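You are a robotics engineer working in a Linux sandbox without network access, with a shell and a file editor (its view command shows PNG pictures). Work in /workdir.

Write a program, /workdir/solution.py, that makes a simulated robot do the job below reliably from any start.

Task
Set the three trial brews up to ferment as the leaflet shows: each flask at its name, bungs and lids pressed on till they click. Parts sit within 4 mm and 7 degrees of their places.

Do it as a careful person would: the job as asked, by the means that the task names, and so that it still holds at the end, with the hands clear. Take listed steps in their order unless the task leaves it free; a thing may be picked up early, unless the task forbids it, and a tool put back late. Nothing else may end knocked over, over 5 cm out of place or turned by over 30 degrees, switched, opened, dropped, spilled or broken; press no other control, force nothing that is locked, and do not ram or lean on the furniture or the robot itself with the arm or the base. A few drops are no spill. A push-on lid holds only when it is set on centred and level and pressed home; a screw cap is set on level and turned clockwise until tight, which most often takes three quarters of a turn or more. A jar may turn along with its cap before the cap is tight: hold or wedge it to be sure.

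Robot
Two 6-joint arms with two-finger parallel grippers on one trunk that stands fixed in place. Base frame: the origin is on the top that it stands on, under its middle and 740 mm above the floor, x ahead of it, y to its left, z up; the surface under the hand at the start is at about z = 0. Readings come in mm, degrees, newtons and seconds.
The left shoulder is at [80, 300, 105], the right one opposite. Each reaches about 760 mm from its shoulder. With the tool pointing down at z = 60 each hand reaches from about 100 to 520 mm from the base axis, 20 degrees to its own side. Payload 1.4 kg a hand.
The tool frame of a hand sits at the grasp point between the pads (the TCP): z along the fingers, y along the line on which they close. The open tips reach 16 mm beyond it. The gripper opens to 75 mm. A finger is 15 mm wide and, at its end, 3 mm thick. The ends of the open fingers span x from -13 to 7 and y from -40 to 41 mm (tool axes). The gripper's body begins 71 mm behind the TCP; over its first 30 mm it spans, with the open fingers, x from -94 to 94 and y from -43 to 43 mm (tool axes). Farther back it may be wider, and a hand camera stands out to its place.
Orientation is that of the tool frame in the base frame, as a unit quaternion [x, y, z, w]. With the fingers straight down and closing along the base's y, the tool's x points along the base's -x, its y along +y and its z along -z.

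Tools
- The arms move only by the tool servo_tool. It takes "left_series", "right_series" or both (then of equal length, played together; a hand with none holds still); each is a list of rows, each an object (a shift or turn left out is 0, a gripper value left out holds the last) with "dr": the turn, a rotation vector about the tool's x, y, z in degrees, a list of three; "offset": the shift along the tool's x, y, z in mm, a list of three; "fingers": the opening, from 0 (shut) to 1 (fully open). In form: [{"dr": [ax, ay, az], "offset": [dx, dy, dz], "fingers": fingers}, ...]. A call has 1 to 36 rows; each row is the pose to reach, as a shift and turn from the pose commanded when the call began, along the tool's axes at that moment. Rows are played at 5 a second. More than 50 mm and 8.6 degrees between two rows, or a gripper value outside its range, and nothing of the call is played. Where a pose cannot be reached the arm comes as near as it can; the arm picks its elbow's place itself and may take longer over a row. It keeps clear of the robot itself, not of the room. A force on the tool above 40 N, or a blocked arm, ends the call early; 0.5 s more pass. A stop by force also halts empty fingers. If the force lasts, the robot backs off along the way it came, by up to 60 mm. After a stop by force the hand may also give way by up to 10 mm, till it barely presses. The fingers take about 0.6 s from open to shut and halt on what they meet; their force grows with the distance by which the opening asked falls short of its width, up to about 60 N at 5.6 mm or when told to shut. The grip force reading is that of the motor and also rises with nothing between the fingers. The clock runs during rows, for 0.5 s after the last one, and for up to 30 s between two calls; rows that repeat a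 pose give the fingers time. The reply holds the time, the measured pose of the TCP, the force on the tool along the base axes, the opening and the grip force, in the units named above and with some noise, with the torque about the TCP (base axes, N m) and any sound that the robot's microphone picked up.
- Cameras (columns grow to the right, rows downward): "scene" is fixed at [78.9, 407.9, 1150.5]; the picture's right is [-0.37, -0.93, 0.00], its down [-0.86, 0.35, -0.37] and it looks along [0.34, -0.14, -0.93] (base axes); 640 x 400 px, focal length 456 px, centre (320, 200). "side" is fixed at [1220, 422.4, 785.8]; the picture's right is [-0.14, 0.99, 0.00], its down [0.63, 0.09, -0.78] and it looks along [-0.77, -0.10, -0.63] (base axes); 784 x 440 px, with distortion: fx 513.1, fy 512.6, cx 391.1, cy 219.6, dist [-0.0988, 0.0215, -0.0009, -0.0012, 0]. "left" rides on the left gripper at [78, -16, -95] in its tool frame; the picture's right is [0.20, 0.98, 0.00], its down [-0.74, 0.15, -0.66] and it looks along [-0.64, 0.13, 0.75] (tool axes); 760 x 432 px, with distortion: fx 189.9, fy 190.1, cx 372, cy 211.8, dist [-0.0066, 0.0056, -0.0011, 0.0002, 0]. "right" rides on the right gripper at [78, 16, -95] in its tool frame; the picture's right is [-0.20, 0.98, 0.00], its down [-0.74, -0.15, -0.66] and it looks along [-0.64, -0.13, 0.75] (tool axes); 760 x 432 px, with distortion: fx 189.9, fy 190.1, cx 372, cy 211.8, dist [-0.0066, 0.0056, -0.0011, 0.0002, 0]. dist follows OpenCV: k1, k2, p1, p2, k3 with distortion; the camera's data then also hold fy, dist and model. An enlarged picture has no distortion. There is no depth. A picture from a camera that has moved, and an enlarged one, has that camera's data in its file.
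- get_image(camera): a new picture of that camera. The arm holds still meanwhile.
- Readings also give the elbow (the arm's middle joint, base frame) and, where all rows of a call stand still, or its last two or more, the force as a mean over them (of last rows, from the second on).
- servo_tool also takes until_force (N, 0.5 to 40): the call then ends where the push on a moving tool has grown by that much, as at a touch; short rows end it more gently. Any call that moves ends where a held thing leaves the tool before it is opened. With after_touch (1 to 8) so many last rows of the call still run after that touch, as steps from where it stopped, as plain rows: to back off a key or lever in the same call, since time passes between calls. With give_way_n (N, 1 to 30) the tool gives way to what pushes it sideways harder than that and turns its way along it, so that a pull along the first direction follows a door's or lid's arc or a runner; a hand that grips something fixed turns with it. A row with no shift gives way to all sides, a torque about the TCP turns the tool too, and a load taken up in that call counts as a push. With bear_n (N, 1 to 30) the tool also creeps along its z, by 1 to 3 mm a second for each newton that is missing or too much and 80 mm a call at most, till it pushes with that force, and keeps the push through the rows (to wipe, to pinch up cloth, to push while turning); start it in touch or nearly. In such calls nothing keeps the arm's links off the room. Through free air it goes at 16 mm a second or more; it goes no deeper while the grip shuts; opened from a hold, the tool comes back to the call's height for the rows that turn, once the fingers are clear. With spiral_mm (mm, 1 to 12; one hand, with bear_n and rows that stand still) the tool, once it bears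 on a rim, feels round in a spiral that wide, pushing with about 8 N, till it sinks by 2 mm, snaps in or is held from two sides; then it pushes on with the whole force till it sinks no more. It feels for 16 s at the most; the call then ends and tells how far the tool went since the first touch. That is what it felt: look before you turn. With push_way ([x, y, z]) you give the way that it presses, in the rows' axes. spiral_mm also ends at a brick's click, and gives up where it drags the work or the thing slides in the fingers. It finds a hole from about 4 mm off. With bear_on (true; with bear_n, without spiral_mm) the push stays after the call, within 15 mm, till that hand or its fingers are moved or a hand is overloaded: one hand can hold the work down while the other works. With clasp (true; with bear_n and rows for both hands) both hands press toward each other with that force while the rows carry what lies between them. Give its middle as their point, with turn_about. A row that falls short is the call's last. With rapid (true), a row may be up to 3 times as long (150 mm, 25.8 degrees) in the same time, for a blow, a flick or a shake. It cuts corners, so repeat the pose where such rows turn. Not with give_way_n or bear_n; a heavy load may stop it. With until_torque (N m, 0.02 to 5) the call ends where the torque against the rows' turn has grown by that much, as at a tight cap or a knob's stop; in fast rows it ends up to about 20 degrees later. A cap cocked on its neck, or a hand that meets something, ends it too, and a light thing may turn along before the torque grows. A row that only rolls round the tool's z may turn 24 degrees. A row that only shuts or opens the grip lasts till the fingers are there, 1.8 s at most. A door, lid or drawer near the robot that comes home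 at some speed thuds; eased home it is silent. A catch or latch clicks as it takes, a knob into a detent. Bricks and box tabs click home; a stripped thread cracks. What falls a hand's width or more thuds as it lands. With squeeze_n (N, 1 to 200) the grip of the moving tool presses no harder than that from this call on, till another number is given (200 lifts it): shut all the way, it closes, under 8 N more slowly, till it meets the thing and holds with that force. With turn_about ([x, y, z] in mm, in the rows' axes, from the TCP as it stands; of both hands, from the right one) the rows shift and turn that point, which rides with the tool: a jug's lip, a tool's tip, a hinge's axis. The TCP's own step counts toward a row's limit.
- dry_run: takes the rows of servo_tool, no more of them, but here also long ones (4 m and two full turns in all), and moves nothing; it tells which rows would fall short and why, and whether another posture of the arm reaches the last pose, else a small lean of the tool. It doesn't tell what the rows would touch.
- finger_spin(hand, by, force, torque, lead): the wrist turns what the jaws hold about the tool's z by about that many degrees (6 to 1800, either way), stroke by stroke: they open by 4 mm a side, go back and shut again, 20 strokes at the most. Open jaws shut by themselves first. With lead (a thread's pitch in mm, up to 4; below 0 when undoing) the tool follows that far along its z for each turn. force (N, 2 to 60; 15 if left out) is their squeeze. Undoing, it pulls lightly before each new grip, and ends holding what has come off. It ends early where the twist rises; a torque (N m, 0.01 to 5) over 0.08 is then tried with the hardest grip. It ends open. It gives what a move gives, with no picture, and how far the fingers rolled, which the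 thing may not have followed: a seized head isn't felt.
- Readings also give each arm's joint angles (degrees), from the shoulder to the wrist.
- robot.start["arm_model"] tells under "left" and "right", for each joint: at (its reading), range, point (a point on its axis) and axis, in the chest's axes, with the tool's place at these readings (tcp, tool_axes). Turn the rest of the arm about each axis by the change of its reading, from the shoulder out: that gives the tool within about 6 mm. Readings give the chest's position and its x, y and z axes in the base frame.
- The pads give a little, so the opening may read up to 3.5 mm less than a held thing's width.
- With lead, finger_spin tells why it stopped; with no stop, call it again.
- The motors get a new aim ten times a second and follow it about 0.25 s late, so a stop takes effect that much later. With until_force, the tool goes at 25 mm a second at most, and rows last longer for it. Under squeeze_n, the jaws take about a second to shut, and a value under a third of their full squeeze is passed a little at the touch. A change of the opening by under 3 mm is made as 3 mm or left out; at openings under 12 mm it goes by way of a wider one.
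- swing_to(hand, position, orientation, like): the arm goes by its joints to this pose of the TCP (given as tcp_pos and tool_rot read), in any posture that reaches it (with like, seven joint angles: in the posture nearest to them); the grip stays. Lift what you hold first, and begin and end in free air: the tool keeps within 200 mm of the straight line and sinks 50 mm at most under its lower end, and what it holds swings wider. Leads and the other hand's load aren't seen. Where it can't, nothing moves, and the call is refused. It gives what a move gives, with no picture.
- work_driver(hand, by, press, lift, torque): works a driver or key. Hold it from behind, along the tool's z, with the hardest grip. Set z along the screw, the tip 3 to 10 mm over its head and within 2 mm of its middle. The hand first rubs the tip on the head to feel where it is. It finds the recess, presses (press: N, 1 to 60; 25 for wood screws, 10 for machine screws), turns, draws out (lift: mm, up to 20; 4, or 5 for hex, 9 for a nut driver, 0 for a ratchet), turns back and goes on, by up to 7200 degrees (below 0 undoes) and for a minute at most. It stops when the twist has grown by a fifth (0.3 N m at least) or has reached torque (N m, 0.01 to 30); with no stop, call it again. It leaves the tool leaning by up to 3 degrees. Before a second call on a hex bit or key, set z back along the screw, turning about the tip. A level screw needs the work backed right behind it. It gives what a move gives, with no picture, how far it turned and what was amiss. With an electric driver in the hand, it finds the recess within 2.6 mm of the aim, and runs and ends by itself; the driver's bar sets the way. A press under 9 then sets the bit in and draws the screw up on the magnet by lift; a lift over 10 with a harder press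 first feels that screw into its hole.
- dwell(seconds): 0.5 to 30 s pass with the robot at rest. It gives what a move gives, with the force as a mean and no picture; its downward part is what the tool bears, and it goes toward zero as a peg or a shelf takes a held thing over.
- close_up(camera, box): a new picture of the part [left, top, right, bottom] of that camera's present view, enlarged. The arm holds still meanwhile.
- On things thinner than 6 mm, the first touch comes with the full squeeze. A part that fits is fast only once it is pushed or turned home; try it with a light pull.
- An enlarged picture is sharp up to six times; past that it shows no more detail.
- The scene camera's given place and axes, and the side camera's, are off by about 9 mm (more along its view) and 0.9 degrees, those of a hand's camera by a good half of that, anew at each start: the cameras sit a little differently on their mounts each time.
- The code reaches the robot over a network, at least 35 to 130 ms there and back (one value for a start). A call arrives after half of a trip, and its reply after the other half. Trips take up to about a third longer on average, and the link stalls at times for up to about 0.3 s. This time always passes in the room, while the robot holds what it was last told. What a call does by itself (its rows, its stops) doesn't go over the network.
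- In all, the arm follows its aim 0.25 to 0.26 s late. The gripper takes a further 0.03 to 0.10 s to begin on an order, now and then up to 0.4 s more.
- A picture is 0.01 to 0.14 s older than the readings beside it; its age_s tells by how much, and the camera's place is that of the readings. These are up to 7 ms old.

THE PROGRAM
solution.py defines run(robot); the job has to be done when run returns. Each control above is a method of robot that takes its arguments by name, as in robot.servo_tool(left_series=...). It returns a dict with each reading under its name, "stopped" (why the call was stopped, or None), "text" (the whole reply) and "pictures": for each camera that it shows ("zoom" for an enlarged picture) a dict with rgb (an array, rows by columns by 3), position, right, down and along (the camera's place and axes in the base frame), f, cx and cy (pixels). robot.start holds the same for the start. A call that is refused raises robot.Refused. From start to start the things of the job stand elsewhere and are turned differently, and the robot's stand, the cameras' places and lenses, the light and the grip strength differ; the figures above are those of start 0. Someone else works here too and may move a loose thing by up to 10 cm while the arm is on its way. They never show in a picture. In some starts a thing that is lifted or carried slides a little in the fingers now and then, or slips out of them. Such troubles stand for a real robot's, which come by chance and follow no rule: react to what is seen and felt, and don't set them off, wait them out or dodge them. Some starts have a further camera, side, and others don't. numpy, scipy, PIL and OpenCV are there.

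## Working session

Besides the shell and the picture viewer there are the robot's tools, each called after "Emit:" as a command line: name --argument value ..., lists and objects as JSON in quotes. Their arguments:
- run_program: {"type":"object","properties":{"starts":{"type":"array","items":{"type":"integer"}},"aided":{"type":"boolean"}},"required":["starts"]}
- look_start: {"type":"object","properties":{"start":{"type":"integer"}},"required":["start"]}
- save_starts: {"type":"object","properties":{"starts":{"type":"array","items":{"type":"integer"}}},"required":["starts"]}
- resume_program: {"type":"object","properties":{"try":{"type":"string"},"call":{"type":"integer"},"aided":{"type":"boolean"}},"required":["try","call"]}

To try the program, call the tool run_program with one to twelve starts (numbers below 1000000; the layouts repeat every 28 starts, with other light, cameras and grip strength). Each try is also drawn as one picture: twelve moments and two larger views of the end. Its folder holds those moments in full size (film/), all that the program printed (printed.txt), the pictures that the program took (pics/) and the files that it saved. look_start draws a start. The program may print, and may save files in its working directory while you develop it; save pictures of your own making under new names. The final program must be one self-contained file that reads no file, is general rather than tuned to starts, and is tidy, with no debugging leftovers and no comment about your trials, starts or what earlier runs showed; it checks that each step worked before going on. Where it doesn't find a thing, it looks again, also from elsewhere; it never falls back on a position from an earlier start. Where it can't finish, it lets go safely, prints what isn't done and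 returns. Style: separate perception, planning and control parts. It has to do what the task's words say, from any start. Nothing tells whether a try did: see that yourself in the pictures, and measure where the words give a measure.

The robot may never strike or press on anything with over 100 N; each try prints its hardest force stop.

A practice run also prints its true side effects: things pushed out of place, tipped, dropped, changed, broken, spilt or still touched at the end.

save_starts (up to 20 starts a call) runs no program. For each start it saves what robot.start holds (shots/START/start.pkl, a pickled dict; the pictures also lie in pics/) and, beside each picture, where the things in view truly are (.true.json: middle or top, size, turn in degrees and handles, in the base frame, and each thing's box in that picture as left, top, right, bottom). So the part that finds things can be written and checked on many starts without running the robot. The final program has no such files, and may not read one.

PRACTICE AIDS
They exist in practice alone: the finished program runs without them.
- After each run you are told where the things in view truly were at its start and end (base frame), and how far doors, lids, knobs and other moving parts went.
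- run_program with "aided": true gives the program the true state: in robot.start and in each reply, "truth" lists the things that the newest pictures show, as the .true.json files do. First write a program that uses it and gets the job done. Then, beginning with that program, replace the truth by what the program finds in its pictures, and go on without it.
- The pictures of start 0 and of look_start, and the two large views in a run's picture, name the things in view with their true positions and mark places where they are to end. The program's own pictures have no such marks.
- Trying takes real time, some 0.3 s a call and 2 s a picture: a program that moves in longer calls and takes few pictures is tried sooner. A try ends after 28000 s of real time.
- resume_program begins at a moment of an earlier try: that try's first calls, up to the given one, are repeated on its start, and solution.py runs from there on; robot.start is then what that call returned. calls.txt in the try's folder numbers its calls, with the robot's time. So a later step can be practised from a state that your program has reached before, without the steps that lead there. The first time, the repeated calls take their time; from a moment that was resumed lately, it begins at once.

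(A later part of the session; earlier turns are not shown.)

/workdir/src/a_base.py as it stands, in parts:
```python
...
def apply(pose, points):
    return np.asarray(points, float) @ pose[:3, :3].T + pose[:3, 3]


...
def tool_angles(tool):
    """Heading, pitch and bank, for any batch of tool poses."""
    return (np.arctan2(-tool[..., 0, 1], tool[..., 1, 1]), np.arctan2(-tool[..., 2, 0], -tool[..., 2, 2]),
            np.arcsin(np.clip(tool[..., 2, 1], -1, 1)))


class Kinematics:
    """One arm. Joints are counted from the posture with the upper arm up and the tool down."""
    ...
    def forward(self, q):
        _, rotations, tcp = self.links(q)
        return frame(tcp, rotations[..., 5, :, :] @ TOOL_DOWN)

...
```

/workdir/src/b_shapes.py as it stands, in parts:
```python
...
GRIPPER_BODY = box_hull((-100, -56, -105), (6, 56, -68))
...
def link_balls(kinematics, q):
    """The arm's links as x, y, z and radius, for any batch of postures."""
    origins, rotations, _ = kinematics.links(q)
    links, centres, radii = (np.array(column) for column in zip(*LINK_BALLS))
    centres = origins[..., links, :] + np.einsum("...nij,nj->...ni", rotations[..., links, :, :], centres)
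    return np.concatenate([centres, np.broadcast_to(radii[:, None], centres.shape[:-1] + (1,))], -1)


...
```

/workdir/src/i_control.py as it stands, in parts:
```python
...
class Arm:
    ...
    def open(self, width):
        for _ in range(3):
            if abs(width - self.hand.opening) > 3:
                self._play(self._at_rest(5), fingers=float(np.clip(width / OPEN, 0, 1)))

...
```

```bash
cd /workdir && cat src/j_handle.py src/k_task.py tools/debug.py tools/build.sh tools/t22.py; ls tools runs
```

```text
# ======================================================================================
# CONTROL: taking, placing and pressing, guided by the cameras
# ======================================================================================

class Lost(Failure):
    """A thing isn't where it was thought to be."""

    def __init__(self, thing):
        super().__init__(f"the {thing.kind} isn't where it was")
        self.thing = thing


class Handler:
    """Handles things with one arm."""

    NUDGED = spread((3, 3, 0.1), (0.1, 0.1, 1))
    SLID = spread(3, 5)

    def __init__(self, arm, eyes):
        self.arm, self.eyes, self.world, self.hand = arm, eyes, arm.world, arm.hand
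        self.camera = eyes.cameras[arm.side]

    # ---------------------------------------------------------------- through the air

    def travel(self, goal):
        held = self.world.carried(self.hand)
        load = None if held is None else apply(held.local, held.shape.skin)
        liquid = held is not None and held.kind in VESSELS
        router = Router(Clearance(self.world, self.hand, self.hand.opening, load=load), self.eyes.rng,
                        0 if liquid else 25 * DEG)
        corners = router.way(self.hand.pose, goal)
        stances = np.concatenate([router.line(a, b, 8)[1:] for a, b in itertools.pairwise(corners)])
        self.arm.follow(router.poses(stances), 0.45 if liquid else 0.7)

    def look_at(self, bodies, slacks, camera=None):
        """Measures bodies that may have shifted by slacks; gives those that were seen."""
        camera = camera or self.camera
        picture = self.eyes.close_up(camera, bodies)
        return [body for body, slack in zip(bodies, slacks)
                if picture is not None and self.eyes.track(camera, picture, body, slack)]

    # ---------------------------------------------------------------- taking

    def take(self, thing, grip):
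        hold = HOLDS[thing.kind]

        def goal():
            pose = thing.pose
            heading = grip.heading - yaw_of(pose)
            return pose @ hold.tool(heading, grip.pitch)

        self.arm.open(hold.opening)
        self.travel(shifted(goal(), grip.away))
        self.eyes.look_round(self.camera)
        if not self.look_at([thing], [self.NUDGED]):
            raise Lost(thing)
        self.arm.glide(shifted(goal(), 0.35 * grip.away))
        for _ in range(4):
            self.arm.come_in(goal(), shifted(goal(), 0.25 * grip.away))
            if not self.look_at([thing], [self.NUDGED]):
                self.arm.glide(shifted(self.hand.pose, grip.away))
                raise Lost(thing)
            if np.linalg.norm(goal()[:3, 3] - self.hand.pose[:3, 3]) < 2:
                break
        self.arm.shut(hold.squeeze)
        if not 0.8 * hold.width - 4 < self.hand.opening < hold.width + 4:
            self.arm.open(hold.opening)
            self.arm.glide(shifted(self.hand.pose, grip.away))
            raise Lost(thing)
        rise = Planner.rise(thing)
        self.world.attach(thing, self.hand)
        self.world.loosen(thing, spread((1.5, 1.5, 0.7), (1, 1, 3)))
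        self.arm.bias = np.zeros(6)
        if hold.weight:
            self.arm.bear(hold.weight * UP)
        self.arm.glide(shifted(self.hand.pose, rise * UP))
        self.look_at([thing], [self.SLID])

    # ---------------------------------------------------------------- placing

    def over(self, thing, seat, grip, height):
        """The tool's pose that has the held thing at some height over its seat."""
        place, tool = seat.pose @ frame(height * UP), inverse(thing.local)
        turned = 0 if thing.kind == "tube" else grip.heading - heading_of(place @ tool)
        return place @ upright((0, 0, 0), turned) @ tool

    @staticmethod
    def offset(thing, seat):
        """Where the thing's tip is, counted from where it is to be."""
        return apply(inverse(seat.pose) @ thing.pose, seat.tip) - seat.tip

    def align(self, thing, seat, grip):
        bodies, slacks = [thing, *seat.bases], [self.SLID] + [self.NUDGED] * len(seat.bases)
        self.eyes.look_round(self.camera)
        self.look_at(bodies, slacks, self.eyes.fixed[0])
        self.look_at(bodies, slacks)
        for _ in range(5):
            self.arm.come_in(self.over(thing, seat, grip, seat.hover - 6), self.over(thing, seat, grip, seat.hover + 4))
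            self.look_at(bodies, slacks)
            if np.linalg.norm(self.offset(thing, seat)[:2]) < 1:
                return

    def lower(self, thing, seat, grip):
        top = seat.hover - 6
        for height in np.linspace(top, seat.drop, int((top - seat.drop) / 12) + 2)[1:]:
            self.arm.glide(self.over(thing, seat, grip, height), 0.08)
        self.arm.bear((0, 0, 0 if seat.drop else -2), rows=4)

    def put(self, thing, seat, grip):
        hold = HOLDS[thing.kind]
        self.travel(self.over(thing, seat, grip, seat.hover + 4))
        self.align(thing, seat, grip)
        self.lower(thing, seat, grip)
        self.arm.bear((0, 0, 0))
        self.arm.open(hold.opening)
        self.world.attach(thing, seat.base)
        self.world.reset(thing, shifted(thing.local, -seat.drop * UP), seat.base, spread(2, 2))
        self.arm.bias = np.zeros(6)
        self.arm.glide(shifted(self.hand.pose, grip.away))
        self.look_at([thing, *seat.bases], [self.SLID] + [self.NUDGED] * len(seat.bases))


    # ---------------------------------------------------------------- pressing

    def press(self, thing, seat, grip):
        press = PRESSES[thing.kind]

        def goal(height):
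            top = apply(thing.pose, press.height * UP)
            return upright(top + (height - press.height) * UP) @ press.tool(grip.heading, grip.pitch)

        self.arm.open(press.opening)
        self.travel(goal(25))
        self.look_at([thing], [self.SLID])
        for _ in range(3):
            self.arm.come_in(goal(5), goal(15))
            self.look_at([thing], [self.SLID])
            if np.linalg.norm((goal(5) - self.hand.pose)[:2, 3]) < 1.5:
                break
        self.arm.glide(goal(0), 0.08)
        self.arm.clicked = False
        for force in np.arange(3, Press.MOST + 1, 3):
            self.arm.bear(-force * UP, goal((self.hand.pose - goal(0))[2, 3]))
            if self.arm.clicked:
                break
        self.arm.bear((0, 0, 0), rows=4)
        self.arm.glide(shifted(self.hand.pose, 25 * UP))
        self.look_at([thing, *seat.bases], [self.SLID, self.NUDGED])


# ======================================================================================
# TASK
# ======================================================================================

AIRLOCKED = ("cider", "plum")
STEPS = ([(name, name) for name in VESSELS[::-1]] + [("bung", name) for name in BREWS[::-1]]
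         + [(kind, name) for kind in ("cup", "float", "lid") for name in AIRLOCKED[::-1]] + [("tube", "ginger")])
LOOKOUT = np.array([0, -5, -25, -9, 0, 0]) * DEG


class Job:
    def __init__(self, robot):
        self.world = World()
        self.arms = {side: Arm(robot, self.world, side) for side in self.world.hands}
        for arm in self.arms.values():
            arm.synchronise()
        self.eyes = Eyes(robot, self.world)
        self.finder, self.planner = Finder(self.eyes), Planner(self.world)
        self.handlers = {arm.hand: Handler(arm, self.eyes) for arm in self.arms.values()}
        self.placed = {}

    def survey(self):
        for camera in self.eyes.fixed:
            self.eyes.balance_colours(camera, self.eyes.take(camera))
        for arm in self.arms.values():
            arm.rise(225)
            arm.follow_postures(np.linspace(arm.hand.posture, LOOKOUT + arm.hand.posture * np.eye(6)[0], 20), 0.6)
            camera = self.eyes.cameras[arm.side]
            self.eyes.balance_colours(camera, self.eyes.take(camera))
            self.eyes.find_fingers(camera)
        left = self.arms["left"]
        for bearing in (75, -35, 30):
            left.follow_postures(np.linspace(left.hand.posture, LOOKOUT + bearing * DEG * np.eye(6)[0], 40), 0.7)
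            self.finder.search(self.eyes.fixed[0])
            self.eyes.look_round(self.eyes.cameras["left"])
        if self.finder.missing():
            raise Failure("not found: " + ", ".join(self.finder.missing()))

    def seat(self, kind, name):
        if kind in VESSELS:
            return well_seat(self.world.one("stand"), name)
        if kind == "bung":
            return bung_seat(self.placed[name, name])
        if kind == "cup":
            return cup_seat(self.placed["bung", name])
        if kind == "tube":
            return TubeSeat(self.placed["bung", name], self.placed["water", "water"])
        return (float_seat if kind == "float" else lid_seat)(self.placed["cup", name])

    def step(self, kind, name):
        seat = self.seat(kind, name)
        things = [thing for thing in self.world.all(kind) if thing not in self.placed.values()]
        transfer = self.planner.direct(things, seat)
        handler = self.handlers[transfer.hand]
        handler.take(transfer.thing, transfer.take)
        handler.put(transfer.thing, seat, transfer.leave)
        if seat.clicks:
            handler.press(transfer.thing, seat, self.planner.pressing(transfer.hand, transfer.thing, seat))
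        self.placed[kind, name] = transfer.thing

    def work(self):
        if not self.world.things:
            self.survey()
        for step in STEPS:
            if step not in self.placed:
                self.step(*step)


def run(robot):
    Job(robot).work()


# ---- development only ----
import pickle, time, traceback, os
np.set_printoptions(precision=1, suppress=True, linewidth=200)
_LOG = open('log.txt', 'w'); _T0 = time.time(); _DEPTH = [0]
def log(*a): print(' ' * _DEPTH[0] + ' '.join(str(x) for x in a), file=_LOG, flush=True)
class Spy:
    def __init__(s, robot): s.r = robot; s.start = robot.start; s.Refused = robot.Refused; s.n = 0; s.t = 0; s.truth = robot.start.get('truth'); s.last = robot.start; s.wait = 0
    def __getattr__(s, name):
        def call(**kw):
            s.n += 1; t = time.time(); r = getattr(s.r, name)(**kw); s.wait += time.time() - t
            if 'time_s' in r: s.t = r['time_s']; s.last = r
            if r.get('truth'): s.truth = r['truth']
            odd = [l for l in r.get('text', '').split('\n') if any(w in l.lower() for w in ('sound', 'click', 'thud', 'short', 'stopped', 'left the'))]
            if odd: log('!!', s.n, odd)
            return r
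        return call
def _name(x):
    if isinstance(x, Body): return x.kind
    if isinstance(x, (list, tuple)) and x and isinstance(x[0], Body): return '+'.join(b.kind for b in x)
    if isinstance(x, (str, int, float, bool)): return str(x)
    if isinstance(x, Grip): return f'h{np.degrees(wrap(x.heading)):.0f}/p{np.degrees(x.pitch):.0f}/s{x.score:.2f}'
    return ''
def trace(cls, name, after=None):
    if not hasattr(cls, name): return
    f = getattr(cls, name)
    def g(self, *a, **k):
        if after is None: log(f'[{SPY.n} t{SPY.t:.0f}]', name, *[_name(x) for x in a]); _DEPTH[0] += 1
        try: r = f(self, *a, **k)
        except Failure as e: log('FAIL', name, e); raise
        finally:
            if after is None: _DEPTH[0] -= 1
        if after: after(self, r, *a, **k)
        return r
    setattr(cls, name, g)
def _miss(name):
    def f(self, r, goal, *a, **k):
        h = self.hand; log(f'[{SPY.n}]', name, 'miss', h.pose[:3, 3] - goal[:3, 3], 'dq', np.round(100 * np.degrees(h.posture - h.posture_for(goal))).astype(int), 'z', round(h.pose[2, 3], 1))
    return f
trace(Arm, 'glide', _miss('glide')); trace(Arm, 'come_in', _miss('come_in'))
trace(Arm, 'bear', lambda s, r, push, *a, **k: log(f'[{SPY.n}] bear', np.array(push), s.hand.pose[:3, 3], 'F', SPY.last[s.side + '_force']))
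trace(Arm, 'shut', lambda s, r, *a: log(f'[{SPY.n}] shut', s.hand.opening, SPY.last[s.side + '_finger_force']))
_Q = []; _MOVES = []; QUIET = False
_play = Arm._play
def play(self, commands, *a, **k):
    before = self.hand.read.copy(); held = self.world.carried(self.hand); prev = self.hand.command.copy()
    r = _play(self, commands, *a, **k)
    _MOVES.append(dict(n=SPY.n, side=self.side, before=before, read=self.hand.read.copy(), cmds=np.vstack([prev, commands]), push=self.push.copy(), held=held and held.kind, bias=self.bias.copy(), by=traceback.extract_stack()[-2].name))
    return r
Arm._play = play
_sight = Eyes.sight
def sight(self, *a, **k):
    s = _sight(self, *a, **k); _Q.append('-' if s is None else f'{s.quality * 100:.0f}'); return s
Eyes.sight = sight
def _tracked(self, ok, camera, picture, body, slack):
    if QUIET and ok: return
    if body.kind != 'stand' or not ok: log(f'[{SPY.n}]', camera.kind, body.kind, ok, '/'.join(_Q[-2:]), 'local', body.local[:3, 3], 'tilt', round(np.degrees(tilt_of(body.pose)), 1))
trace(Eyes, 'track', _tracked)
trace(Eyes, 'look_round', lambda s, r, camera: log(f'[{SPY.n}] round', camera.kind, ''.join(b.kind[:2] + ' ' for b in r)))
trace(Eyes, 'find_fingers', lambda s, r, camera: log('fingers', camera.kind, r))
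trace(Finder, '_fit', lambda s, r, camera, picture, kind, pose, *a: log(f'[{SPY.n}] fit', kind, pose[:2, 3].round(), None if r is None else (round(float(r.quality), 2), r.count)))
trace(Finder, 'search', lambda s, r, camera: log('missing', s.missing()))
def _lowered(self, r, thing, seat, *a):
    log('offset', self.offset(thing, seat), 'true', [(t['name'][:8], t['centre'], t['foot_top_z']) for t in SPY.truth or [] if np.linalg.norm(np.array(t['centre'][:2]) - thing.pose[:2, 3]) < 45])
trace(Handler, 'align', _lowered); trace(Handler, 'lower', _lowered)
for _n in ('travel', 'take', 'put', 'align', 'lower', 'press'): trace(Handler, _n)
for _n in ('survey', 'step'): trace(Job, _n)
trace(Finder, 'find_again')
class _P(pickle.Pickler):
    def persistent_id(s, o):
        if o is SPY: return 'robot'
        for k, v in SHAPES.items():
            if o is v: return 'shape:' + k
        if isinstance(o, type) and globals().get(o.__name__) is o: return 'class:' + o.__name__
        if isinstance(o, np.ndarray) and o.ndim == 3 and o.shape[0] > 100: return 'none'
class _U(pickle.Unpickler):
    def persistent_load(s, p): return SPY if p == 'robot' else None if p == 'none' else SHAPES[p[6:]] if p[:6] == 'shape:' else globals()[p[6:]]
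def _save(self, r, *a):
    with open(f'ck_{SPY.n}.pkl', 'wb') as f: _P(f).dump(self)
    log(f'== checkpoint {SPY.n} real {time.time() - _T0:.0f} wait {SPY.wait:.0f}')
    if STOP is not None and len(self.placed) >= STOP: raise SystemExit
trace(Job, 'survey', _save); trace(Job, 'step', _save)
_run = run
def run(robot):
    global SPY
    SPY = Spy(robot)
    try:
        if RESUME:
            SPY.n = int(RESUME.split('_')[-1][:-4]); job = _U(open(RESUME, 'rb')).load()
            (EXTRA or Job.work)(job)
        else: _run(SPY)
    except SystemExit: pass
    except Exception: log(''.join(l for l in traceback.format_exc().splitlines(True) if ', in g' not in l and '^^' not in l and 'r = f(' not in l)); print(traceback.format_exc().strip().split('\n')[-1])
    pickle.dump(_MOVES, open('moves.pkl', 'wb'))
    print(f'calls {SPY.n} sim {SPY.t:.0f} real {time.time() - _T0:.0f} wait {SPY.wait:.0f}')
#!/bin/bash
# build.sh final | build.sh STOP [RESUME [extra.py]]
cd /workdir
cat src/[a-y]_*.py > solution.py
if [ "$1" != final ]; then
  printf '\nSTOP=%s; RESUME="%s"; EXTRA=None\n' "${1:-None}" "$2" >> solution.py
  cat tools/debug.py $3 >> solution.py
fi
python3 -m py_compile solution.py
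exec(open('/workdir/tools/dev.py').read())
FOUND=pickle.load(open('out/found.pkl','rb'))
def world(n):
    W=World(); B=true_bodies(n); kinds=[k for k,_ in B]
    if 'holder' not in kinds:
        c=[T for k,T in B if k=='cup']; tb=[T for k,T in B if k=='tube'][0]; c.sort(key=lambda T:-np.linalg.norm(T[:2,3]-tb[:2,3])); d=unit(c[1][:3,3]-c[0][:3,3])
        B.append(('holder',upright((c[1][:3,3]+5*d)*(1,1,0),np.arctan2(d[1],d[0]))))
    if 'leaflet' not in kinds:
        L=[T for k,T in FOUND[n] if k=='leaflet']
        if L: B.append(('leaflet',upright(L[0][:3,3]*(1,1,0),yaw_of(L[0]))))
    for k,T in B: W.things.append(W.add(Body(k,T),spread(1,1)))
    for side,h in W.hands.items(): h.errors[:]=0; h.read=h.command=np.radians([75,-5,-25,-5,0,0])
    W.hands['right'].read=W.hands['right'].command=np.radians([-60 if n!=27 else -170,-5,-25,-5,0,0])
    W.fence=Fence(W,np.concatenate([h.corners for hand in W.hands.values() for h in foot_hulls(hand.kinematics)]))
    return W
def put(W,thing,seat): W.reset(thing,seat.pose if seat.base is None else inverse(seat.base.pose)@seat.pose,seat.base,spread(1,1))
if __name__=='__main__':
  for n in map(int,sys.argv[1:]):
    W=world(n); P=Planner(W); t=time.time(); line=f'{n:2d}'
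    def tag(T):
        h,p,b=np.degrees(tool_angles(T.grip.tool))
        return f"{'R' if T.hand.side=='right' else ''}{T.score*100:.0f}/{p:.0f}"+(f'/h{h:.0f}b{b:.0f}' if T.thing.kind=='tube' else '')
    def do(things,seat):
        global line
        T=P.direct(things,seat); line+=f' {things[0].kind[:2]}:'
        if T is None:
            F=next(filter(None,(P.ferry(th,seat) for th in things)),None)
            if F: line+='F'+tag(F)+'>'; put(W,F.thing,F.seat); T=P.direct([F.thing],seat)
        if T is None: line+='NONE'; th=things[0]
        else: line+=tag(T); th=T.thing
        put(W,th,seat); return th
    free=lambda k:[b for b in W.all(k) if b.parent is None]
    for v in ('water','ginger','plum','cider'): do(W.all(v),well_seat(W.one('stand'),v))
    bu={v:do(free('bung'),bung_seat(W.one(v))) for v in BREWS[::-1]}
    cu={v:do(free('cup'),cup_seat(bu[v])) for v in ('plum','cider')}
    for v in cu: do(free('float'),float_seat(cu[v]))
    for v in cu: do(free('lid'),lid_seat(cu[v]))
    do(W.all('tube'),TubeSeat(bu['ginger'],W.one('water')))
    print(line,round(time.time()-t),flush=True)
runs:
003_start0
004_start0
005_start27
006_start0
007_start0
008_start0
009_start0
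010_start0
011_start0
012_start0
013_start0
014_start0
015_start0
016_start0
017_start0
018_start0
019_start0
020_start0
021_start0
022_start0
023_start0
024_start0
025_start0
026_start0

tools:
build.sh
cam.py
debug.py
dev.py
e1.py
e2.py
e3.py
e4.py
fitarm.py
fitstand.py
geo.py
k0.py
kin.py
lab.py
mont.py
sub.py
t1.py
t10.py
t11.py
t12.py
t13.py
t14.py
t15.py
t16.py
t17.py
t18.py
t19.py
t2.py
t20.py
t21.py
t22.py
t23.py
t24.py
t25.py
t26.py
t3.py
t4.py
t5.py
t6.py
t7.py
t8.py
t9.py
truth.py
x1.py
x2.py
x3.py
x4.py
x5.py
x6.py
x7.py
x8.py
x9.py
xc.py
```

```bash
cd /workdir && cat src/c_edges.py; cat tools/xc.py; cat tools/x8.py | head -60; cat tools/dev.py
```

```text
# ======================================================================================
# PERCEPTION: fitting a shape's edges to a picture
# ======================================================================================

class Picture:
    """A picture with its lens. Its pose is the one that the robot reports."""

    def __init__(self, data, balance=np.ones(3)):
        self.rgb = np.asarray(data["rgb"], np.float32) * np.float32(balance)
        self.size = np.array(self.rgb.shape[1::-1])
        self.focal = np.array([data["f"], data.get("fy", data["f"])], float)
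        self.centre = np.array([data["cx"], data["cy"]], float) - 0.5
        self.distortion = data.get("dist")
        axes = np.array([data["right"], data["down"], data["along"]], float).T
        self.pose = frame(data["position"], Rotation.from_matrix(axes).as_matrix())

    def project(self, points):
        """Pixels of points given in the camera's axes."""
        depth = np.maximum(points[..., 2], 1.0)
        x, y = np.clip(points[..., 0] / depth, -4, 4), np.clip(points[..., 1] / depth, -4, 4)
        if self.distortion is not None:
            k1, k2, p1, p2, k3 = self.distortion
            r = np.minimum(x * x + y * y, 6.0)
            gain = 1 + r * (k1 + r * (k2 + r * k3))
            x, y = (x * gain + 2 * p1 * x * y + p2 * (r + 2 * x * x),
                    y * gain + 2 * p2 * x * y + p1 * (r + 2 * y * y))
        return np.stack([x, y], -1) * self.focal + self.centre

    def contains(self, points, border=3):
        pixels = self.project(points)
        return (points[..., 2] > 15) & (pixels > border).all(-1) & (pixels < self.size - 1 - border).all(-1)

    def colours(self, pixels, image=None):
        flat = np.float32(pixels).reshape(-1, pixels.shape[-2], 2)
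        image = self.rgb if image is None else image
        rows = [cv2.remap(image, flat[i:i + 30000], None, cv2.INTER_LINEAR, borderMode=cv2.BORDER_REPLICATE)
                for i in range(0, len(flat), 30000)]
        return np.concatenate(rows).reshape(pixels.shape[:-1] + image.shape[2:])


def chroma(rgb):
    red, green, blue = rgb[..., 0], rgb[..., 1], rgb[..., 2]
    return np.stack([red - green, (red + green) / 2 - blue], -1) / (red + green + blue + 20)[..., None]


MATERIAL_CHROMA = chroma(np.array([m[0] for m in MATERIALS.values()], float))
MATERIAL_SPREAD, MATERIAL_PALE = np.array([m[1:] for m in MATERIALS.values()]).T


def likeness(rgb, material):
    """From 0 to 1: how well colours suit a material, in any brightness."""
    hue, want = chroma(rgb), MATERIAL_CHROMA[material]
    share = (hue * want).sum(-1) / ((want * want).sum(-1) + 1e-9)
    miss = hue - np.clip(share, MATERIAL_PALE[material], 1.5)[..., None] * want
    return 1 / (1 + ((miss * miss).sum(-1) / MATERIAL_SPREAD[material] ** 2) ** 2)


class Profiles:
    """The edges that a picture has across each sample of an outline, and how the pose moves them."""

    def __init__(self, picture, outline, pose, spread, widest):
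        """pose: the thing in the camera's axes; spread: a root of that pose's covariance."""
        points = apply(pose, outline.points)
        pixels = picture.project(points)
        slopes = np.stack([picture.project(points + 0.05 * axis) - pixels for axis in pose[:3, :3].T], -1) / 0.05
        tangents = unit(np.einsum("nij,nj->ni", slopes, outline.tangents))
        normals = tangents[:, ::-1] * (-1, 1)
        normals *= np.where(np.einsum("ni,nij,nj->n", normals, slopes, outline.inward) < 0, -1, 1)[:, None]
        shifts = np.einsum("ni,nij->nj", normals, slopes)
        self.pixels, self.normals = pixels, normals
        self.jacobian = np.c_[shifts, np.cross(outline.points, shifts)]
        self.scale = np.median(np.linalg.norm(slopes, 2, axis=(1, 2)))       # pixels per mm
        self.sigma = np.linalg.norm(self.jacobian @ spread, axis=1)
        self.reach = int(np.clip(3.3 * np.percentile(self.sigma, 85) + 5, 6, widest))
        self.grain = float(np.clip(0.22 * self.scale, 0.7, 1.6))
        self._find_edges(picture, outline, tangents)

    def _find_edges(self, picture, outline, tangents):
        gap = int(round(2.2 * self.grain))
        steps = np.arange(-self.reach - gap, self.reach + gap + 1.0)
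        lines = self.pixels[:, None] + steps[:, None] * self.normals[:, None]
        beside = np.linspace(-1, 1, 5) * np.clip(0.7 * self.scale, 1, 4)
        strips = np.mean([picture.colours(lines + b * tangents[:, None]) for b in beside], axis=0)
        slope = np.linalg.norm(gaussian_filter1d(strips, self.grain, axis=1, order=1), axis=2) * 2.5 * self.grain
        smooth = gaussian_filter1d(strips, 0.7 * self.grain, axis=1)
        inner, outer = smooth[:, 2 * gap:], smooth[:, :-2 * gap]
        count = slope.shape[1]
        left, middle, right = (slope[:, gap + k:count - gap + k] for k in (-1, 0, 1))
        peak = (middle > left) & (middle >= right) & (middle > 3)
        self.offsets = steps[gap:-gap] + np.where(peak, (left - right) / (2 * (left - 2 * middle + right) - 1e-6), 0)
        own, other = outline.inner[:, None], outline.outer[:, None]
        suits = likeness(inner, own) * np.where(other == ANY, 1, 0.2 + 0.8 * likeness(outer, other))
        stands_out = np.where((other == ANY) & (MATERIAL_PALE[own] > 0.4) & (own != ANY),
                              1 - 0.75 * likeness(outer, own), 1)
        contrast = middle ** 2 / (middle ** 2 + np.where(own == ANY, 9.0, 12.0) ** 2)
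        inside = ((lines[:, gap:-gap] > gap) & (lines[:, gap:-gap] < picture.size - 1 - gap)).all(-1)
        self.strength = peak * inside * contrast * suits * stands_out

    def scores(self, moves, width):
        """How well each row of edge shifts meets edges, judged at a width in pixels."""
        heat = np.zeros_like(self.strength)
        for k in range(-int(2.5 * width), int(2.5 * width) + 1):
            heat = np.maximum(heat, np.roll(self.strength, k, axis=1) * np.exp(-0.5 * (k / width) ** 2))
        heat[:, [0, -1]] = 0
        columns = np.clip(np.rint(moves).astype(int) + self.reach, 0, 2 * self.reach)
        return np.log(0.15 + heat)[np.arange(len(heat)), columns].mean(1)

    def nearest(self, moves, width):
        """The best edge near each shifted sample: its offset and its weight."""
        weights = self.strength * np.exp(-0.5 * ((self.offsets - moves[:, None]) / width) ** 2)
        rows, best = np.arange(len(moves)), weights.argmax(1)
        return self.offsets[rows, best], weights[rows, best]


class Sighting:
    """A thing's pose in a camera's axes as the picture alone has it: pose, twist and information."""

    def __init__(self, pose, twist, information, quality, count):
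        self.pose, self.twist, self.information = pose, twist, information
        self.quality, self.count = quality, count


class EdgeFit:
    """Looks for a shape near an expected pose, within that pose's covariance."""

    EVIDENCE = 40.0      # how many independent edge samples a thing is worth
    FEWEST = 14

    def __init__(self, picture, shape, expected, covariance, hidden, rng):
        """hidden(points) tells which points, in the camera's axes, lie behind something else."""
        self.picture, self.shape, self.expected, self.hidden, self.rng = picture, shape, expected, hidden, rng
        values, vectors = np.linalg.eigh(covariance)
        self.spread = vectors * np.sqrt(np.maximum(values, 1e-12))

    def pose_at(self, guess):
        return self.expected @ twist_to_frame(self.spread @ guess)

    def profiles(self, guess, widest):
        pose = self.pose_at(guess)
        outline = self.shape.outline(inverse(pose)[:3, 3])
        outline = outline.pick(outline.seen & self.picture.contains(apply(pose, outline.points)))
        if len(outline.points) >= self.FEWEST:
            outline = outline.pick(~self.hidden(apply(pose, outline.points)))
        if len(outline.points) < self.FEWEST:
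            return None
        return Profiles(self.picture, outline, pose, self.spread, widest)

    def search(self, profiles):
        """A few distinct guesses at which many edges meet."""
        effect = profiles.jacobian @ self.spread
        guesses = np.vstack([np.zeros(6), 1.3 * self.rng.standard_normal((3000, 6))])
        width = max(0.3 * np.median(profiles.sigma), profiles.grain)
        gram = effect.T @ effect / len(effect)
        while True:
            scores = self.EVIDENCE * profiles.scores(guesses @ effect.T, width) - 0.5 * (guesses ** 2).sum(1)
            leaders = self._distinct(guesses[np.argsort(-scores)[:300]], effect, width, 12)
            if width <= profiles.grain:
                return self._distinct(leaders, effect, 3 * width, 4)
            scatter = np.linalg.cholesky(np.linalg.inv(3 * gram / width ** 2 + 3 * np.eye(6)))
            guesses = np.repeat(leaders, 120, axis=0)
            guesses = np.vstack([leaders, guesses + self.rng.standard_normal(guesses.shape) @ scatter.T])
            width = max(0.6 * width, profiles.grain)

    @staticmethod
    def _distinct(guesses, effect, apart, most):
        moves, kept = guesses @ effect.T, []
        free = np.ones(len(guesses), bool)
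        while free.any() and len(kept) < most:
            kept.append(int(np.argmax(free)))
            free &= np.sqrt(((moves - moves[kept[-1]]) ** 2).mean(1)) > apart
        return guesses[kept]

    def refine(self, guess):
        """Pulls a guess onto the edges near it; gives its score and the sighting."""
        for widths in ((4, 3, 2), (2, 1.5, 1.2, 1.2)):
            profiles = self.profiles(guess, 16)
            if profiles is None:
                return -np.inf, None
            effect, origin = profiles.jacobian @ self.spread, guess
            noise = np.hypot(0.35, 0.12 * profiles.scale)
            for width in widths:
                offsets, found = profiles.nearest(effect @ (guess - origin), width * profiles.grain)
                weights = found * min(1, self.EVIDENCE / max(found.sum(), 1)) / noise ** 2
                gram = (effect.T * weights) @ effect
                guess = np.linalg.solve(gram + np.eye(6), (effect.T * weights) @ offsets + gram @ origin)
        information = (profiles.jacobian.T * weights) @ profiles.jacobian
        twist = np.linalg.lstsq(information, (profiles.jacobian.T * weights) @ offsets, rcond=1e-9)[0]
        score = self.EVIDENCE * np.log(0.15 + found).mean() - 0.5 * guess @ guess
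        return score, Sighting(self.pose_at(origin), twist, information, found.mean(), len(found))

    def best(self):
        profiles = self.profiles(np.zeros(6), 150)
        if profiles is None:
            return None
        return max((self.refine(guess) for guess in self.search(profiles)), key=lambda fit: fit[0])[1]


BOIL = ('left_', 'right_', 'chest', 'left joints', 'right joints', 'time_s')
def said(): return [l for l in SPY.last['text'].split('\n') if not l.startswith(BOIL)]
def tr(thing): return [(t['name'][:8], t['centre'], t['foot_top_z']) for t in SPY.truth or [] if np.linalg.norm(np.array(t['centre'][:2]) - thing.pose[:2, 3]) < 45]
def save(job):
    with open(f'ck_{SPY.n}.pkl', 'wb') as f: _P(f).dump(job)
    log('== saved', SPY.n, f'real {time.time() - _T0:.0f} wait {SPY.wait:.0f}')
def bring(job, kind, name):
    seat = job.seat(kind, name)
    transfer = job.planner.direct([t for t in job.world.all(kind) if t not in job.placed.values()], seat)
    H = job.handlers[transfer.hand]; thing = transfer.thing; grip = transfer.leave
    H.take(thing, transfer.take); H.travel(H.over(thing, seat, grip, seat.hover + 4)); H.align(thing, seat, grip)
    job.tmp = H, thing, seat, grip; job.placed[kind, name] = thing
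    save(job)
    return job.tmp
def let_go(H, thing, seat, grip):
    H.arm.push = np.zeros(3); H.arm.open(HOLDS[thing.kind].opening); log(said())
    H.world.attach(thing, seat.base); H.world.loosen(thing, spread((2, 2, 5), 3))
    H.arm.glide(shifted(H.hand.pose, grip.away)); H.look_at([thing, seat.base], [H.SLID, H.NUDGED]); log(tr(thing))
def tilt(thing, seat): return np.degrees((inverse(seat.pose) @ thing.pose)[:2, 2])
def show(job):
    H, thing, seat, grip = job.tmp; words = said()
    H.look_at([thing, *seat.bases], [H.SLID] + [H.NUDGED] * len(seat.bases))
    log('   off', H.offset(thing, seat), 'tilt', tilt(thing, seat), 'F', SPY.last['left_force'], 'w', H.hand.opening, 'q', _Q[-4:], [t[1:] for t in tr(thing) if t[1][2] > 150], words)
def EXTRA(job):
    global QUIET
    cup = job.placed['cup', 'ginger']; job.world.constrain(cup, cup.parent, upright((0, 0, 6), yaw_of(cup.local)), spread(0.3, (1, 1, 30)))
    H, thing, seat, grip = bring(job, 'float', 'ginger'); arm = H.arm; QUIET = True
    for h in (48, 41):
        arm.glide(H.over(thing, seat, grip, h), 0.05); show(job)
    H.arm.open(HOLDS[thing.kind].opening); log(said()); H.world.reset(thing, seat.local, seat.base, spread(2, 2))
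    H.arm.glide(shifted(H.hand.pose, grip.away)); H.look_at([thing, seat.base], [H.SLID, H.NUDGED]); log(tr(thing))
    job.eyes.close_up(job.eyes.cameras['side'], [cup]); save(job); QUIET = False
    H, thing, seat, grip = bring(job, 'lid', 'ginger'); arm = H.arm; QUIET = True
    for h in (12, 9, 6, 3):
        arm.glide(H.over(thing, seat, grip, h), 0.05); show(job)
    arm.bias = np.zeros(6)
    for force in (4, 8, 12, 16, 20, 24):
        arm.bear(-force * UP, H.over(thing, seat, grip, H.offset(thing, seat)[2])); w = said(); show(job)
        if w: break
    arm.bear((0, 0, 0), rows=5); QUIET = False; let_go(*job.tmp); save(job)
import sys,json,pickle,glob,time
exec(''.join(open(f).read() for f in sorted(glob.glob('/workdir/src/[a-y]_*.py'))))
np.set_printoptions(precision=2,suppress=True,linewidth=180)
def load(path):
    d=json.load(open(path[:-4]+'.json')); d['rgb']=cv2.imread(path)[:,:,::-1].copy(); return d
def draw(pic,items,scale=1,img=None):
    if img is None: img=cv2.resize(np.clip(pic.rgb,0,255).astype(np.uint8),None,fx=scale,fy=scale,interpolation=cv2.INTER_CUBIC)
    for shape,pose,col in items:
        if shape.pieces:
            o=shape.outline(inverse(pose)[:3,3]); P=apply(pose,o.points[o.seen])
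        else: P=apply(pose,shape.corners)
        P=P[pic.contains(P)]
        for u in (pic.project(P)+.5)*scale-.5: cv2.circle(img,(int(u[0]*16),int(u[1]*16)),16 if shape.pieces else 64,col,-1,cv2.LINE_AA,4)
    return img
def grid(imgs,cols,path,w=None):
    if w: imgs=[cv2.resize(i,(w,int(i.shape[0]*w/i.shape[1])),interpolation=cv2.INTER_AREA) for i in imgs]
    H=max(i.shape[0] for i in imgs);W=max(i.shape[1] for i in imgs);rows=(len(imgs)+cols-1)//cols
    s=np.zeros((H*rows,W*cols,3),np.uint8)
    for k,i in enumerate(imgs): s[k//cols*H:k//cols*H+i.shape[0],k%cols*W:k%cols*W+i.shape[1]]=i
    cv2.imwrite(path,s[:,:,::-1])
KIND={'flask stand':'stand','cider flask':'cider','plum wine flask':'plum','ginger beer flask':'ginger','catch jar':'water','airlock cup':'cup','airlock float':'float','bored bung':'bung','airlock lid':'lid','airlock holder':'holder','blow-off tube':'tube','leaflet':'leaflet'}
def true_bodies(s):
    sys.path.insert(0,'/workdir/tools'); from truth import things
    out=[]
    for t in things(s):
        k=KIND[t['name']]; y=t['yaw']*DEG; p=np.array([*t['centre'][:2],t['foot_top_z'][0]])
        if k=='tube': y+=np.pi; p=p-46.3*np.array([np.cos(y),np.sin(y),0])
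        out.append((k,upright(p,y)))
    return out
class _U(pickle.Unpickler):
    def persistent_load(s, p): return None if p in ('robot','none') else SHAPES[p[6:]] if p[:6] == 'shape:' else globals()[p[6:]]
def checkpoint(path): return _U(open(path,'rb')).load()
def picture_at(run, job, side='left', which=-1):
    cam=job.eyes.cameras[side]; want=(cam.parent.kinematics.forward(cam.parent.read)@cam.mount)[:3,3]
    fs=[f for f in sorted(glob.glob(run+'/pics/*zoom.json')) if np.linalg.norm(json.load(open(f))['position']-want)<.4]
    return Picture(load(fs[which][:-5]+'.png'),cam.balance), fs
```

View /workdir/start0/pics/000_scene.png

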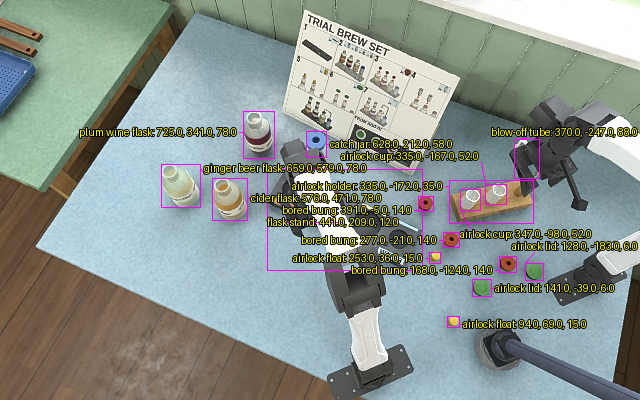

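```bash
cd /workdir && grep -h -i "heard\|blocked" runs/*/log.txt | cut -c1-420 | head -8; cat > /tmp/a.py <<'E'
exec(open('/workdir/tools/dev.py').read())
k=Kinematics('left')
for q in [(0,-5,-25,-9,0,0),(0,-30,-10,-9,0,0),(0,-45,5,-9,0,0),(0,-35,0,-10,0,0),(0,-40,20,-20,0,0),(0,-50,25,-15,0,0),(0,-20,-10,-10,0,0)]:
    q=np.radians(q); T=k.forward(q); b=link_balls(k,q)
    print(np.degrees(q), T[:3,3]-k.base, np.degrees(tool_angles(T)), 'xmin',(b[:,0]-b[:,3]).min().round(),'zmax',(b[:,2]+b[:,3]).max().round(), 'cam',apply(T,(78,-16,-95))-k.base, 'low',apply(T,GRIPPER_BODY.corners)[:,2].min().round())
E
python3 /tmp/a.py; cat runs/013_start0/log.txt | cut -c1-160 | sed -n 1,110p | grep -v " fit "
```

```text
!! 247 ['stopped in row 4 (left hand): the arm was blocked (hand on something outside); the commanded pose is now the measured one']
FAIL bear stopped in row 4 (left hand): the arm was blocked (hand on something outside); the commanded pose is now the measured one
<run_path>.Stopped: stopped in row 4 (left hand): the arm was blocked (hand on something outside); the commanded pose is now the measured one
['heard: snap']
   off [-0.8  1.   0.1] tilt [ 1.2 -1.1] F [-2.0, 1.0, 24.2] w 36.6 ([396.0, 161.0, 162.0], [147.0, 177.0]) ['heard: snap']
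   off [0.3 0.3 3.3] tilt [-0.3 -0.3] F [-0.5, 0.2, 17.5] w 40.6 q ['76', '76', '81', '79'] [([396.0, 163.0, 195.0], [153.0, 237.0]), ([393.0, 163.0, 203.0], [187.0, 219.0]), ([396.0, 163.0, 161.0], [147.0, 175.0]), ([396.0, 163.0, 235.0], [229.0, 241.0])] ['heard: snap']
[  0.  -5. -25.  -9.   0.   0.] [296.2    0.   328.02] [-0. 39.  0.] xmin 1.0 zmax 584.0 cam [175.8  -16.   352.76] low 377.0
[  0. -30. -10.  -9.   0.   0.] [189.6    0.   346.22] [-0. 49.  0.] xmin -108.0 zmax 580.0 cam [ 66.73 -16.   349.68] low 386.0
[  0. -45.   5.  -9.   0.   0.] [134.93   0.   304.26] [-0. 49.  0.] xmin -163.0 zmax 538.0 cam [ 12.06 -16.   307.72] low 344.0
[  0. -35.   0. -10.   0.   0.] [173.66   0.   309.9 ] [-0. 45.  0.] xmin -127.0 zmax 553.0 cam [ 51.33 -16.   321.92] low 354.0
[  0. -40.  20. -20.   0.   0.] [180.76   0.   235.05] [-0. 40.  0.] xmin -146.0 zmax 489.0 cam [ 59.95 -16.   257.69] low 283.0
[  0. -50.  25. -15.   0.   0.] [135.21   0.   220.25] [-0. 40.  0.] xmin -178.0 zmax 475.0 cam [ 14.39 -16.   242.89] low 268.0
[  0. -20. -10. -10.   0.   0.] [232.64   0.   315.18] [-0. 40.  0.] xmin -66.0 zmax 570.0 cam [111.82 -16.   337.81] low 363.0
[72 t0] step ginger ginger
 [72 t0] take ginger h9/p60/s0.83
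  [73 t87] travel 
  [75] round left gi 
  [76] left ginger True 61/59 local [651.6 571.9   0.1] tilt 0.0
  [77] glide miss [0.7 1.5 6.6] dq [ 11 -13 -75  14 -16 -29] z 160.3
  [78] come_in miss [-0.3 -0.6  4. ] dq [ -6 -51  28 -15   0 -32] z 147.1
  [79] left ginger True 47/47 local [651.9 572.    0.1] tilt 0.1
  [80] come_in miss [-0.8 -0.1  1.4] dq [  3  -6 -33  54   2   9] z 144.5
  [81] left ginger True 50/49 local [651.9 572.    0.1] tilt 0.1
  [82] come_in miss [ 1.4 -0.1  1.3] dq [ -9  22 -55  11   9 -10] z 144.4
  [83] left ginger True 51/50 local [651.9 572.1   0.1] tilt 0.1
  [84] shut 37.1 48.2
  [85] bear [0.  0.  4.5] [655.5 569.4 142.1] F [-2.8, -1.2, -5.2]
  [86] glide miss [-4.4 -0.3 -8.2] dq [ 15 -34 144  41  10   0] z 164.0
  [87] left ginger True 46/46 local [123.7  -0.2  68.3] tilt 1.6
 [87 t109] put ginger  h-27/p60/s0.86
  [87 t109] travel 
  [89 t119] align ginger  h-27/p60/s0.86
   [90] round left st tu pl ci wa cu 
   [91] scene ginger False -/- local [123.7  -0.2  67.9] tilt 2.1
   [92] left ginger True 47/47 local [123.7  -0.1  67.9] tilt 2.2
   [93] come_in miss [-3.6  1.9 -6. ] dq [  5  37 -33 198   2  -2] z 167.4
   [94] left ginger True 47/47 local [123.6  -0.   67.9] tilt 2.0
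   [95] come_in miss [-2.4  1.9 -6.9] dq [12 11 68 35  8 23] z 166.4
   [96] left ginger True 47/47 local [123.7  -0.   67.9] tilt 1.2
   [97] come_in miss [-0.4  0.8 -1.5] dq [  0  18 -16  52  22   9] z 171.8
   [98] left ginger True 45/45 local [123.6  -0.   67.9] tilt 0.5
   [99] come_in miss [-0.9 -0.2  0.1] dq [ -4 -15   2  19  -9   5] z 173.4
   [100] left ginger True 45/44 local [123.6  -0.   67.9] tilt 0.1
   offset [ 0.7 -0.2 24. ] true [('ginger b', [395.0, 162.0, 110.0], [32.0, 187.0])]
  [100 t130] lower ginger  h-27/p60/s0.86
   [101] glide miss [-0.3  1.7 -1.5] dq [ 32  -3  16  15 -18  -4] z 163.9
   [102] glide miss [-1.1 -0.2 -0.4] dq [-17  -7  -7  40  15  -1] z 157.0
   [103] glide miss [-0.6 -0.4 -0. ] dq [ -5  -2  -9  26 -13 -12] z 149.3
   [104] bear [ 0  0 -2] [388.3 152.  149.1] F [-0.4, 1.0, 0.7]
   offset [ 1.9  0.6 -0.2] true [('ginger b', [395.0, 162.0, 86.0], [8.0, 163.0])]
  [105] bear [0 0 0] [388.8 153.  149.3] F [-0.4, 0.9, -0.4]
  [107] glide miss [ 0.7  0.6 -2.2] dq [ 16  14  38 -43  -7 -14] z 179.0
  [108] left ginger True 46/47 local [65.2  7.4  9. ] tilt 0.6
== checkpoint 108 real 143 wait 69
[108 t142] step plum plum
 [108 t142] take plum h1/p60/s0.86
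  [108 t142] travel 
  [110] round left pl 
  [111] left plum True 60/60 local [716.9 334.    0.1] tilt 0.0
  [112] glide miss [-1.6  1.6  3.7] dq [ 15 -87 102 -66   2   5] z 157.3
  [113] come_in miss [-0.4  0.3  5.9] dq [  2 -34 -49  48   7  13] z 149.0
  [114] left plum True 55/55 local [717. 334.   0.] tilt 0.1
  [115] come_in miss [-0.3  1.4  1.1] dq [ 16 -40  72 -67 -18 -20] z 144.1
  [116] left plum True 51/50 local [717. 334.   0.] tilt 0.1
  [117] shut 36.6 48.0
  [118] bear [0.  0.  4.5] [717.5 334.8 146.7] F [11.0, 1.8, -1.6]
  [119] glide miss [-4.2  2.7 -8.3] dq [ 26   5  53 113   5  -1] z 168.4
  [120] left plum True 60/59 local [125.6  -0.1  72.2] tilt 1.2
 [120 t162] put plum  h-27/p60/s0.83
  [120 t162] travel 
  [121 t166] align plum  h-27/p60/s0.83
   [122] round left ci gi 
   [123] scene plum False -/- local [125.5  -0.1  72.3] tilt 2.7
   [124] left plum True 47/47 local [125.4   0.1  72.4] tilt 2.6
   [125] come_in miss [-4.1  1.3 -6.5] dq [ 16  27  -4 167  -1  -1] z 170.4
   [126] left plum True 48/48 local [125.5   0.1  72.3] tilt 1.9
   [127] come_in miss [-1.9  0.6 -4.6] dq [ 5 19 22 54  7  3] z 172.4
   [128] left plum True 47/47 local [125.6   0.2  72.4] tilt 1.0
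   [129] come_in miss [-0.6 -0.  -3. ] dq [-13  24   8  25  34  12] z 174.1
   [130] left plum True 49/48 local [125.6   0.2  72.4] tilt 0.7
   [131] come_in miss [ 0.2  1.5 -2.3] dq [ 2 16 12  4 51  1] z 174.8
   [132] left plum True 50/50 local [125.5   0.3  72.5] tilt 0.4
   [133] come_in miss [-1.1 -0.1 -0.4] dq [  1 -16  15  15 -13 -18] z 176.7
   [134] left plum True 50/51 local [125.5   0.4  72.5] tilt 0.1
   offset [ 0.7 -0.7 23.6] true [('flask st', [441.0, 209.0, 12.0], [0.0, 24.0]), ('plum win', [474.0, 232.0, 109.0], [32.0, 187.0])]
  [134 t179] lower plum  h-27/p60/s0.83
   [135] glide miss [-0.5  0.1  1.2] dq [ 12 -31  27 -32 -20  21] z 170.3
   [136] glide miss [-0.8 -0.6  1.7] dq [ -9 -39  17 -11  -1   6] z 162.8
   [137] glide miss [-1.1 -1.3  1.5] dq [-13 -32   3  14 -14   5] z 154.6
   [138] bear [ 0  0 -2] [465.  224.1 153.1] F [0.0, 0.2, 2.6]
   offset [ 1.  -1.4 -0. ] true [('flask st', [441.0, 209.0, 12.0], [0.0, 24.0]), ('plum win', [474.0, 231.0, 86.0], [8.0, 164.0])]
  [139] bear [0 0 0] [465.1 224.6 153.3] F [-0.5, 0.0, -1.0]
  [141] glide miss [ 0.9  0.  -3.2] dq [-7 54 -2 -1 22 24] z 181.3
  [142] left plum True 54/54 local [-38.    6.4   8.3] tilt 0.2
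== checkpoint 142 real 197 wait 119
[142 t193] step cider cider
 [142 t193] take cider h15/p35/s0.99
  [142 t193] travel 
  [144] round left ci 
  [145] left cider True 59/59 local [568.3 464.6  -0.1] tilt 0.0
  [146] glide miss [1.3 2.2 4.1] dq [ 21 -13 -43 -20 -12  -2] z 157.5
  [147] come_in miss [0.3 0.6 3.7] dq [  6 -34  -8 -11  -3   7] z 146.6
  [148] left cider True 61/61 local [568.4 464.9  -0.1] tilt 0.0
  [149] come_in miss [ 0.1 -0.5  1.8] dq [ -7 -18  -3   1   1 -10] z 144.8
  [150] left cider True 60/60 local [568.4 465.   -0. ] tilt 0.0
  [151] come_in miss [-0.3 -0.6  0.5] dq [-12  -7  -2  13  17 -10] z 143.5
  [152] left cider True 58/58 local [568.4 465.1  -0. ] tilt 0.0
  [153] shut 38.1 45.5
  [154] bear [0.  0.  4.5] [569.3 463.9 146. ] F [-4.4, -1.6, -8.6]
  [155] glide miss [-4.5 -0.5 -4. ] dq [ 11 -34 108  41   0  -5] z 172.0
  [156] left cider True 62/62 local [ 85.2   0.5 118.4] tilt 1.4
 [156 t214] put cider  h-4/p35/s0.99
  [156 t214] travel 
  [157 t218] align cider  h-4/p35/s0.99
   [158] round left 
   [159] scene cider True 73/73 local [ 85.1   0.9 118.5] tilt 1.8
   [160] left cider True 64/64 local [ 85.2   0.8 118.4] tilt 1.7
   [161] come_in miss [ -0.7   0.  -10.5] dq [  3 122  -6  61 -11 -15] z 167.3
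   [162] left cider True 62/62 local [ 85.3   0.8 118.3] tilt 1.9
   [163] come_in miss [-1.   0.9 -7.8] dq [  5  92 -12  62  26  31] z 170.0
   [164] left cider True 63/63 local [ 85.3   0.8 118.2] tilt 1.5
   [165] come_in miss [-1.5  1.  -0.3] dq [ 10 -11  12  28  -4 -35] z 177.4
   [166] left cider True 63/63 local [ 85.4   0.8 118.2] tilt 0.4
```

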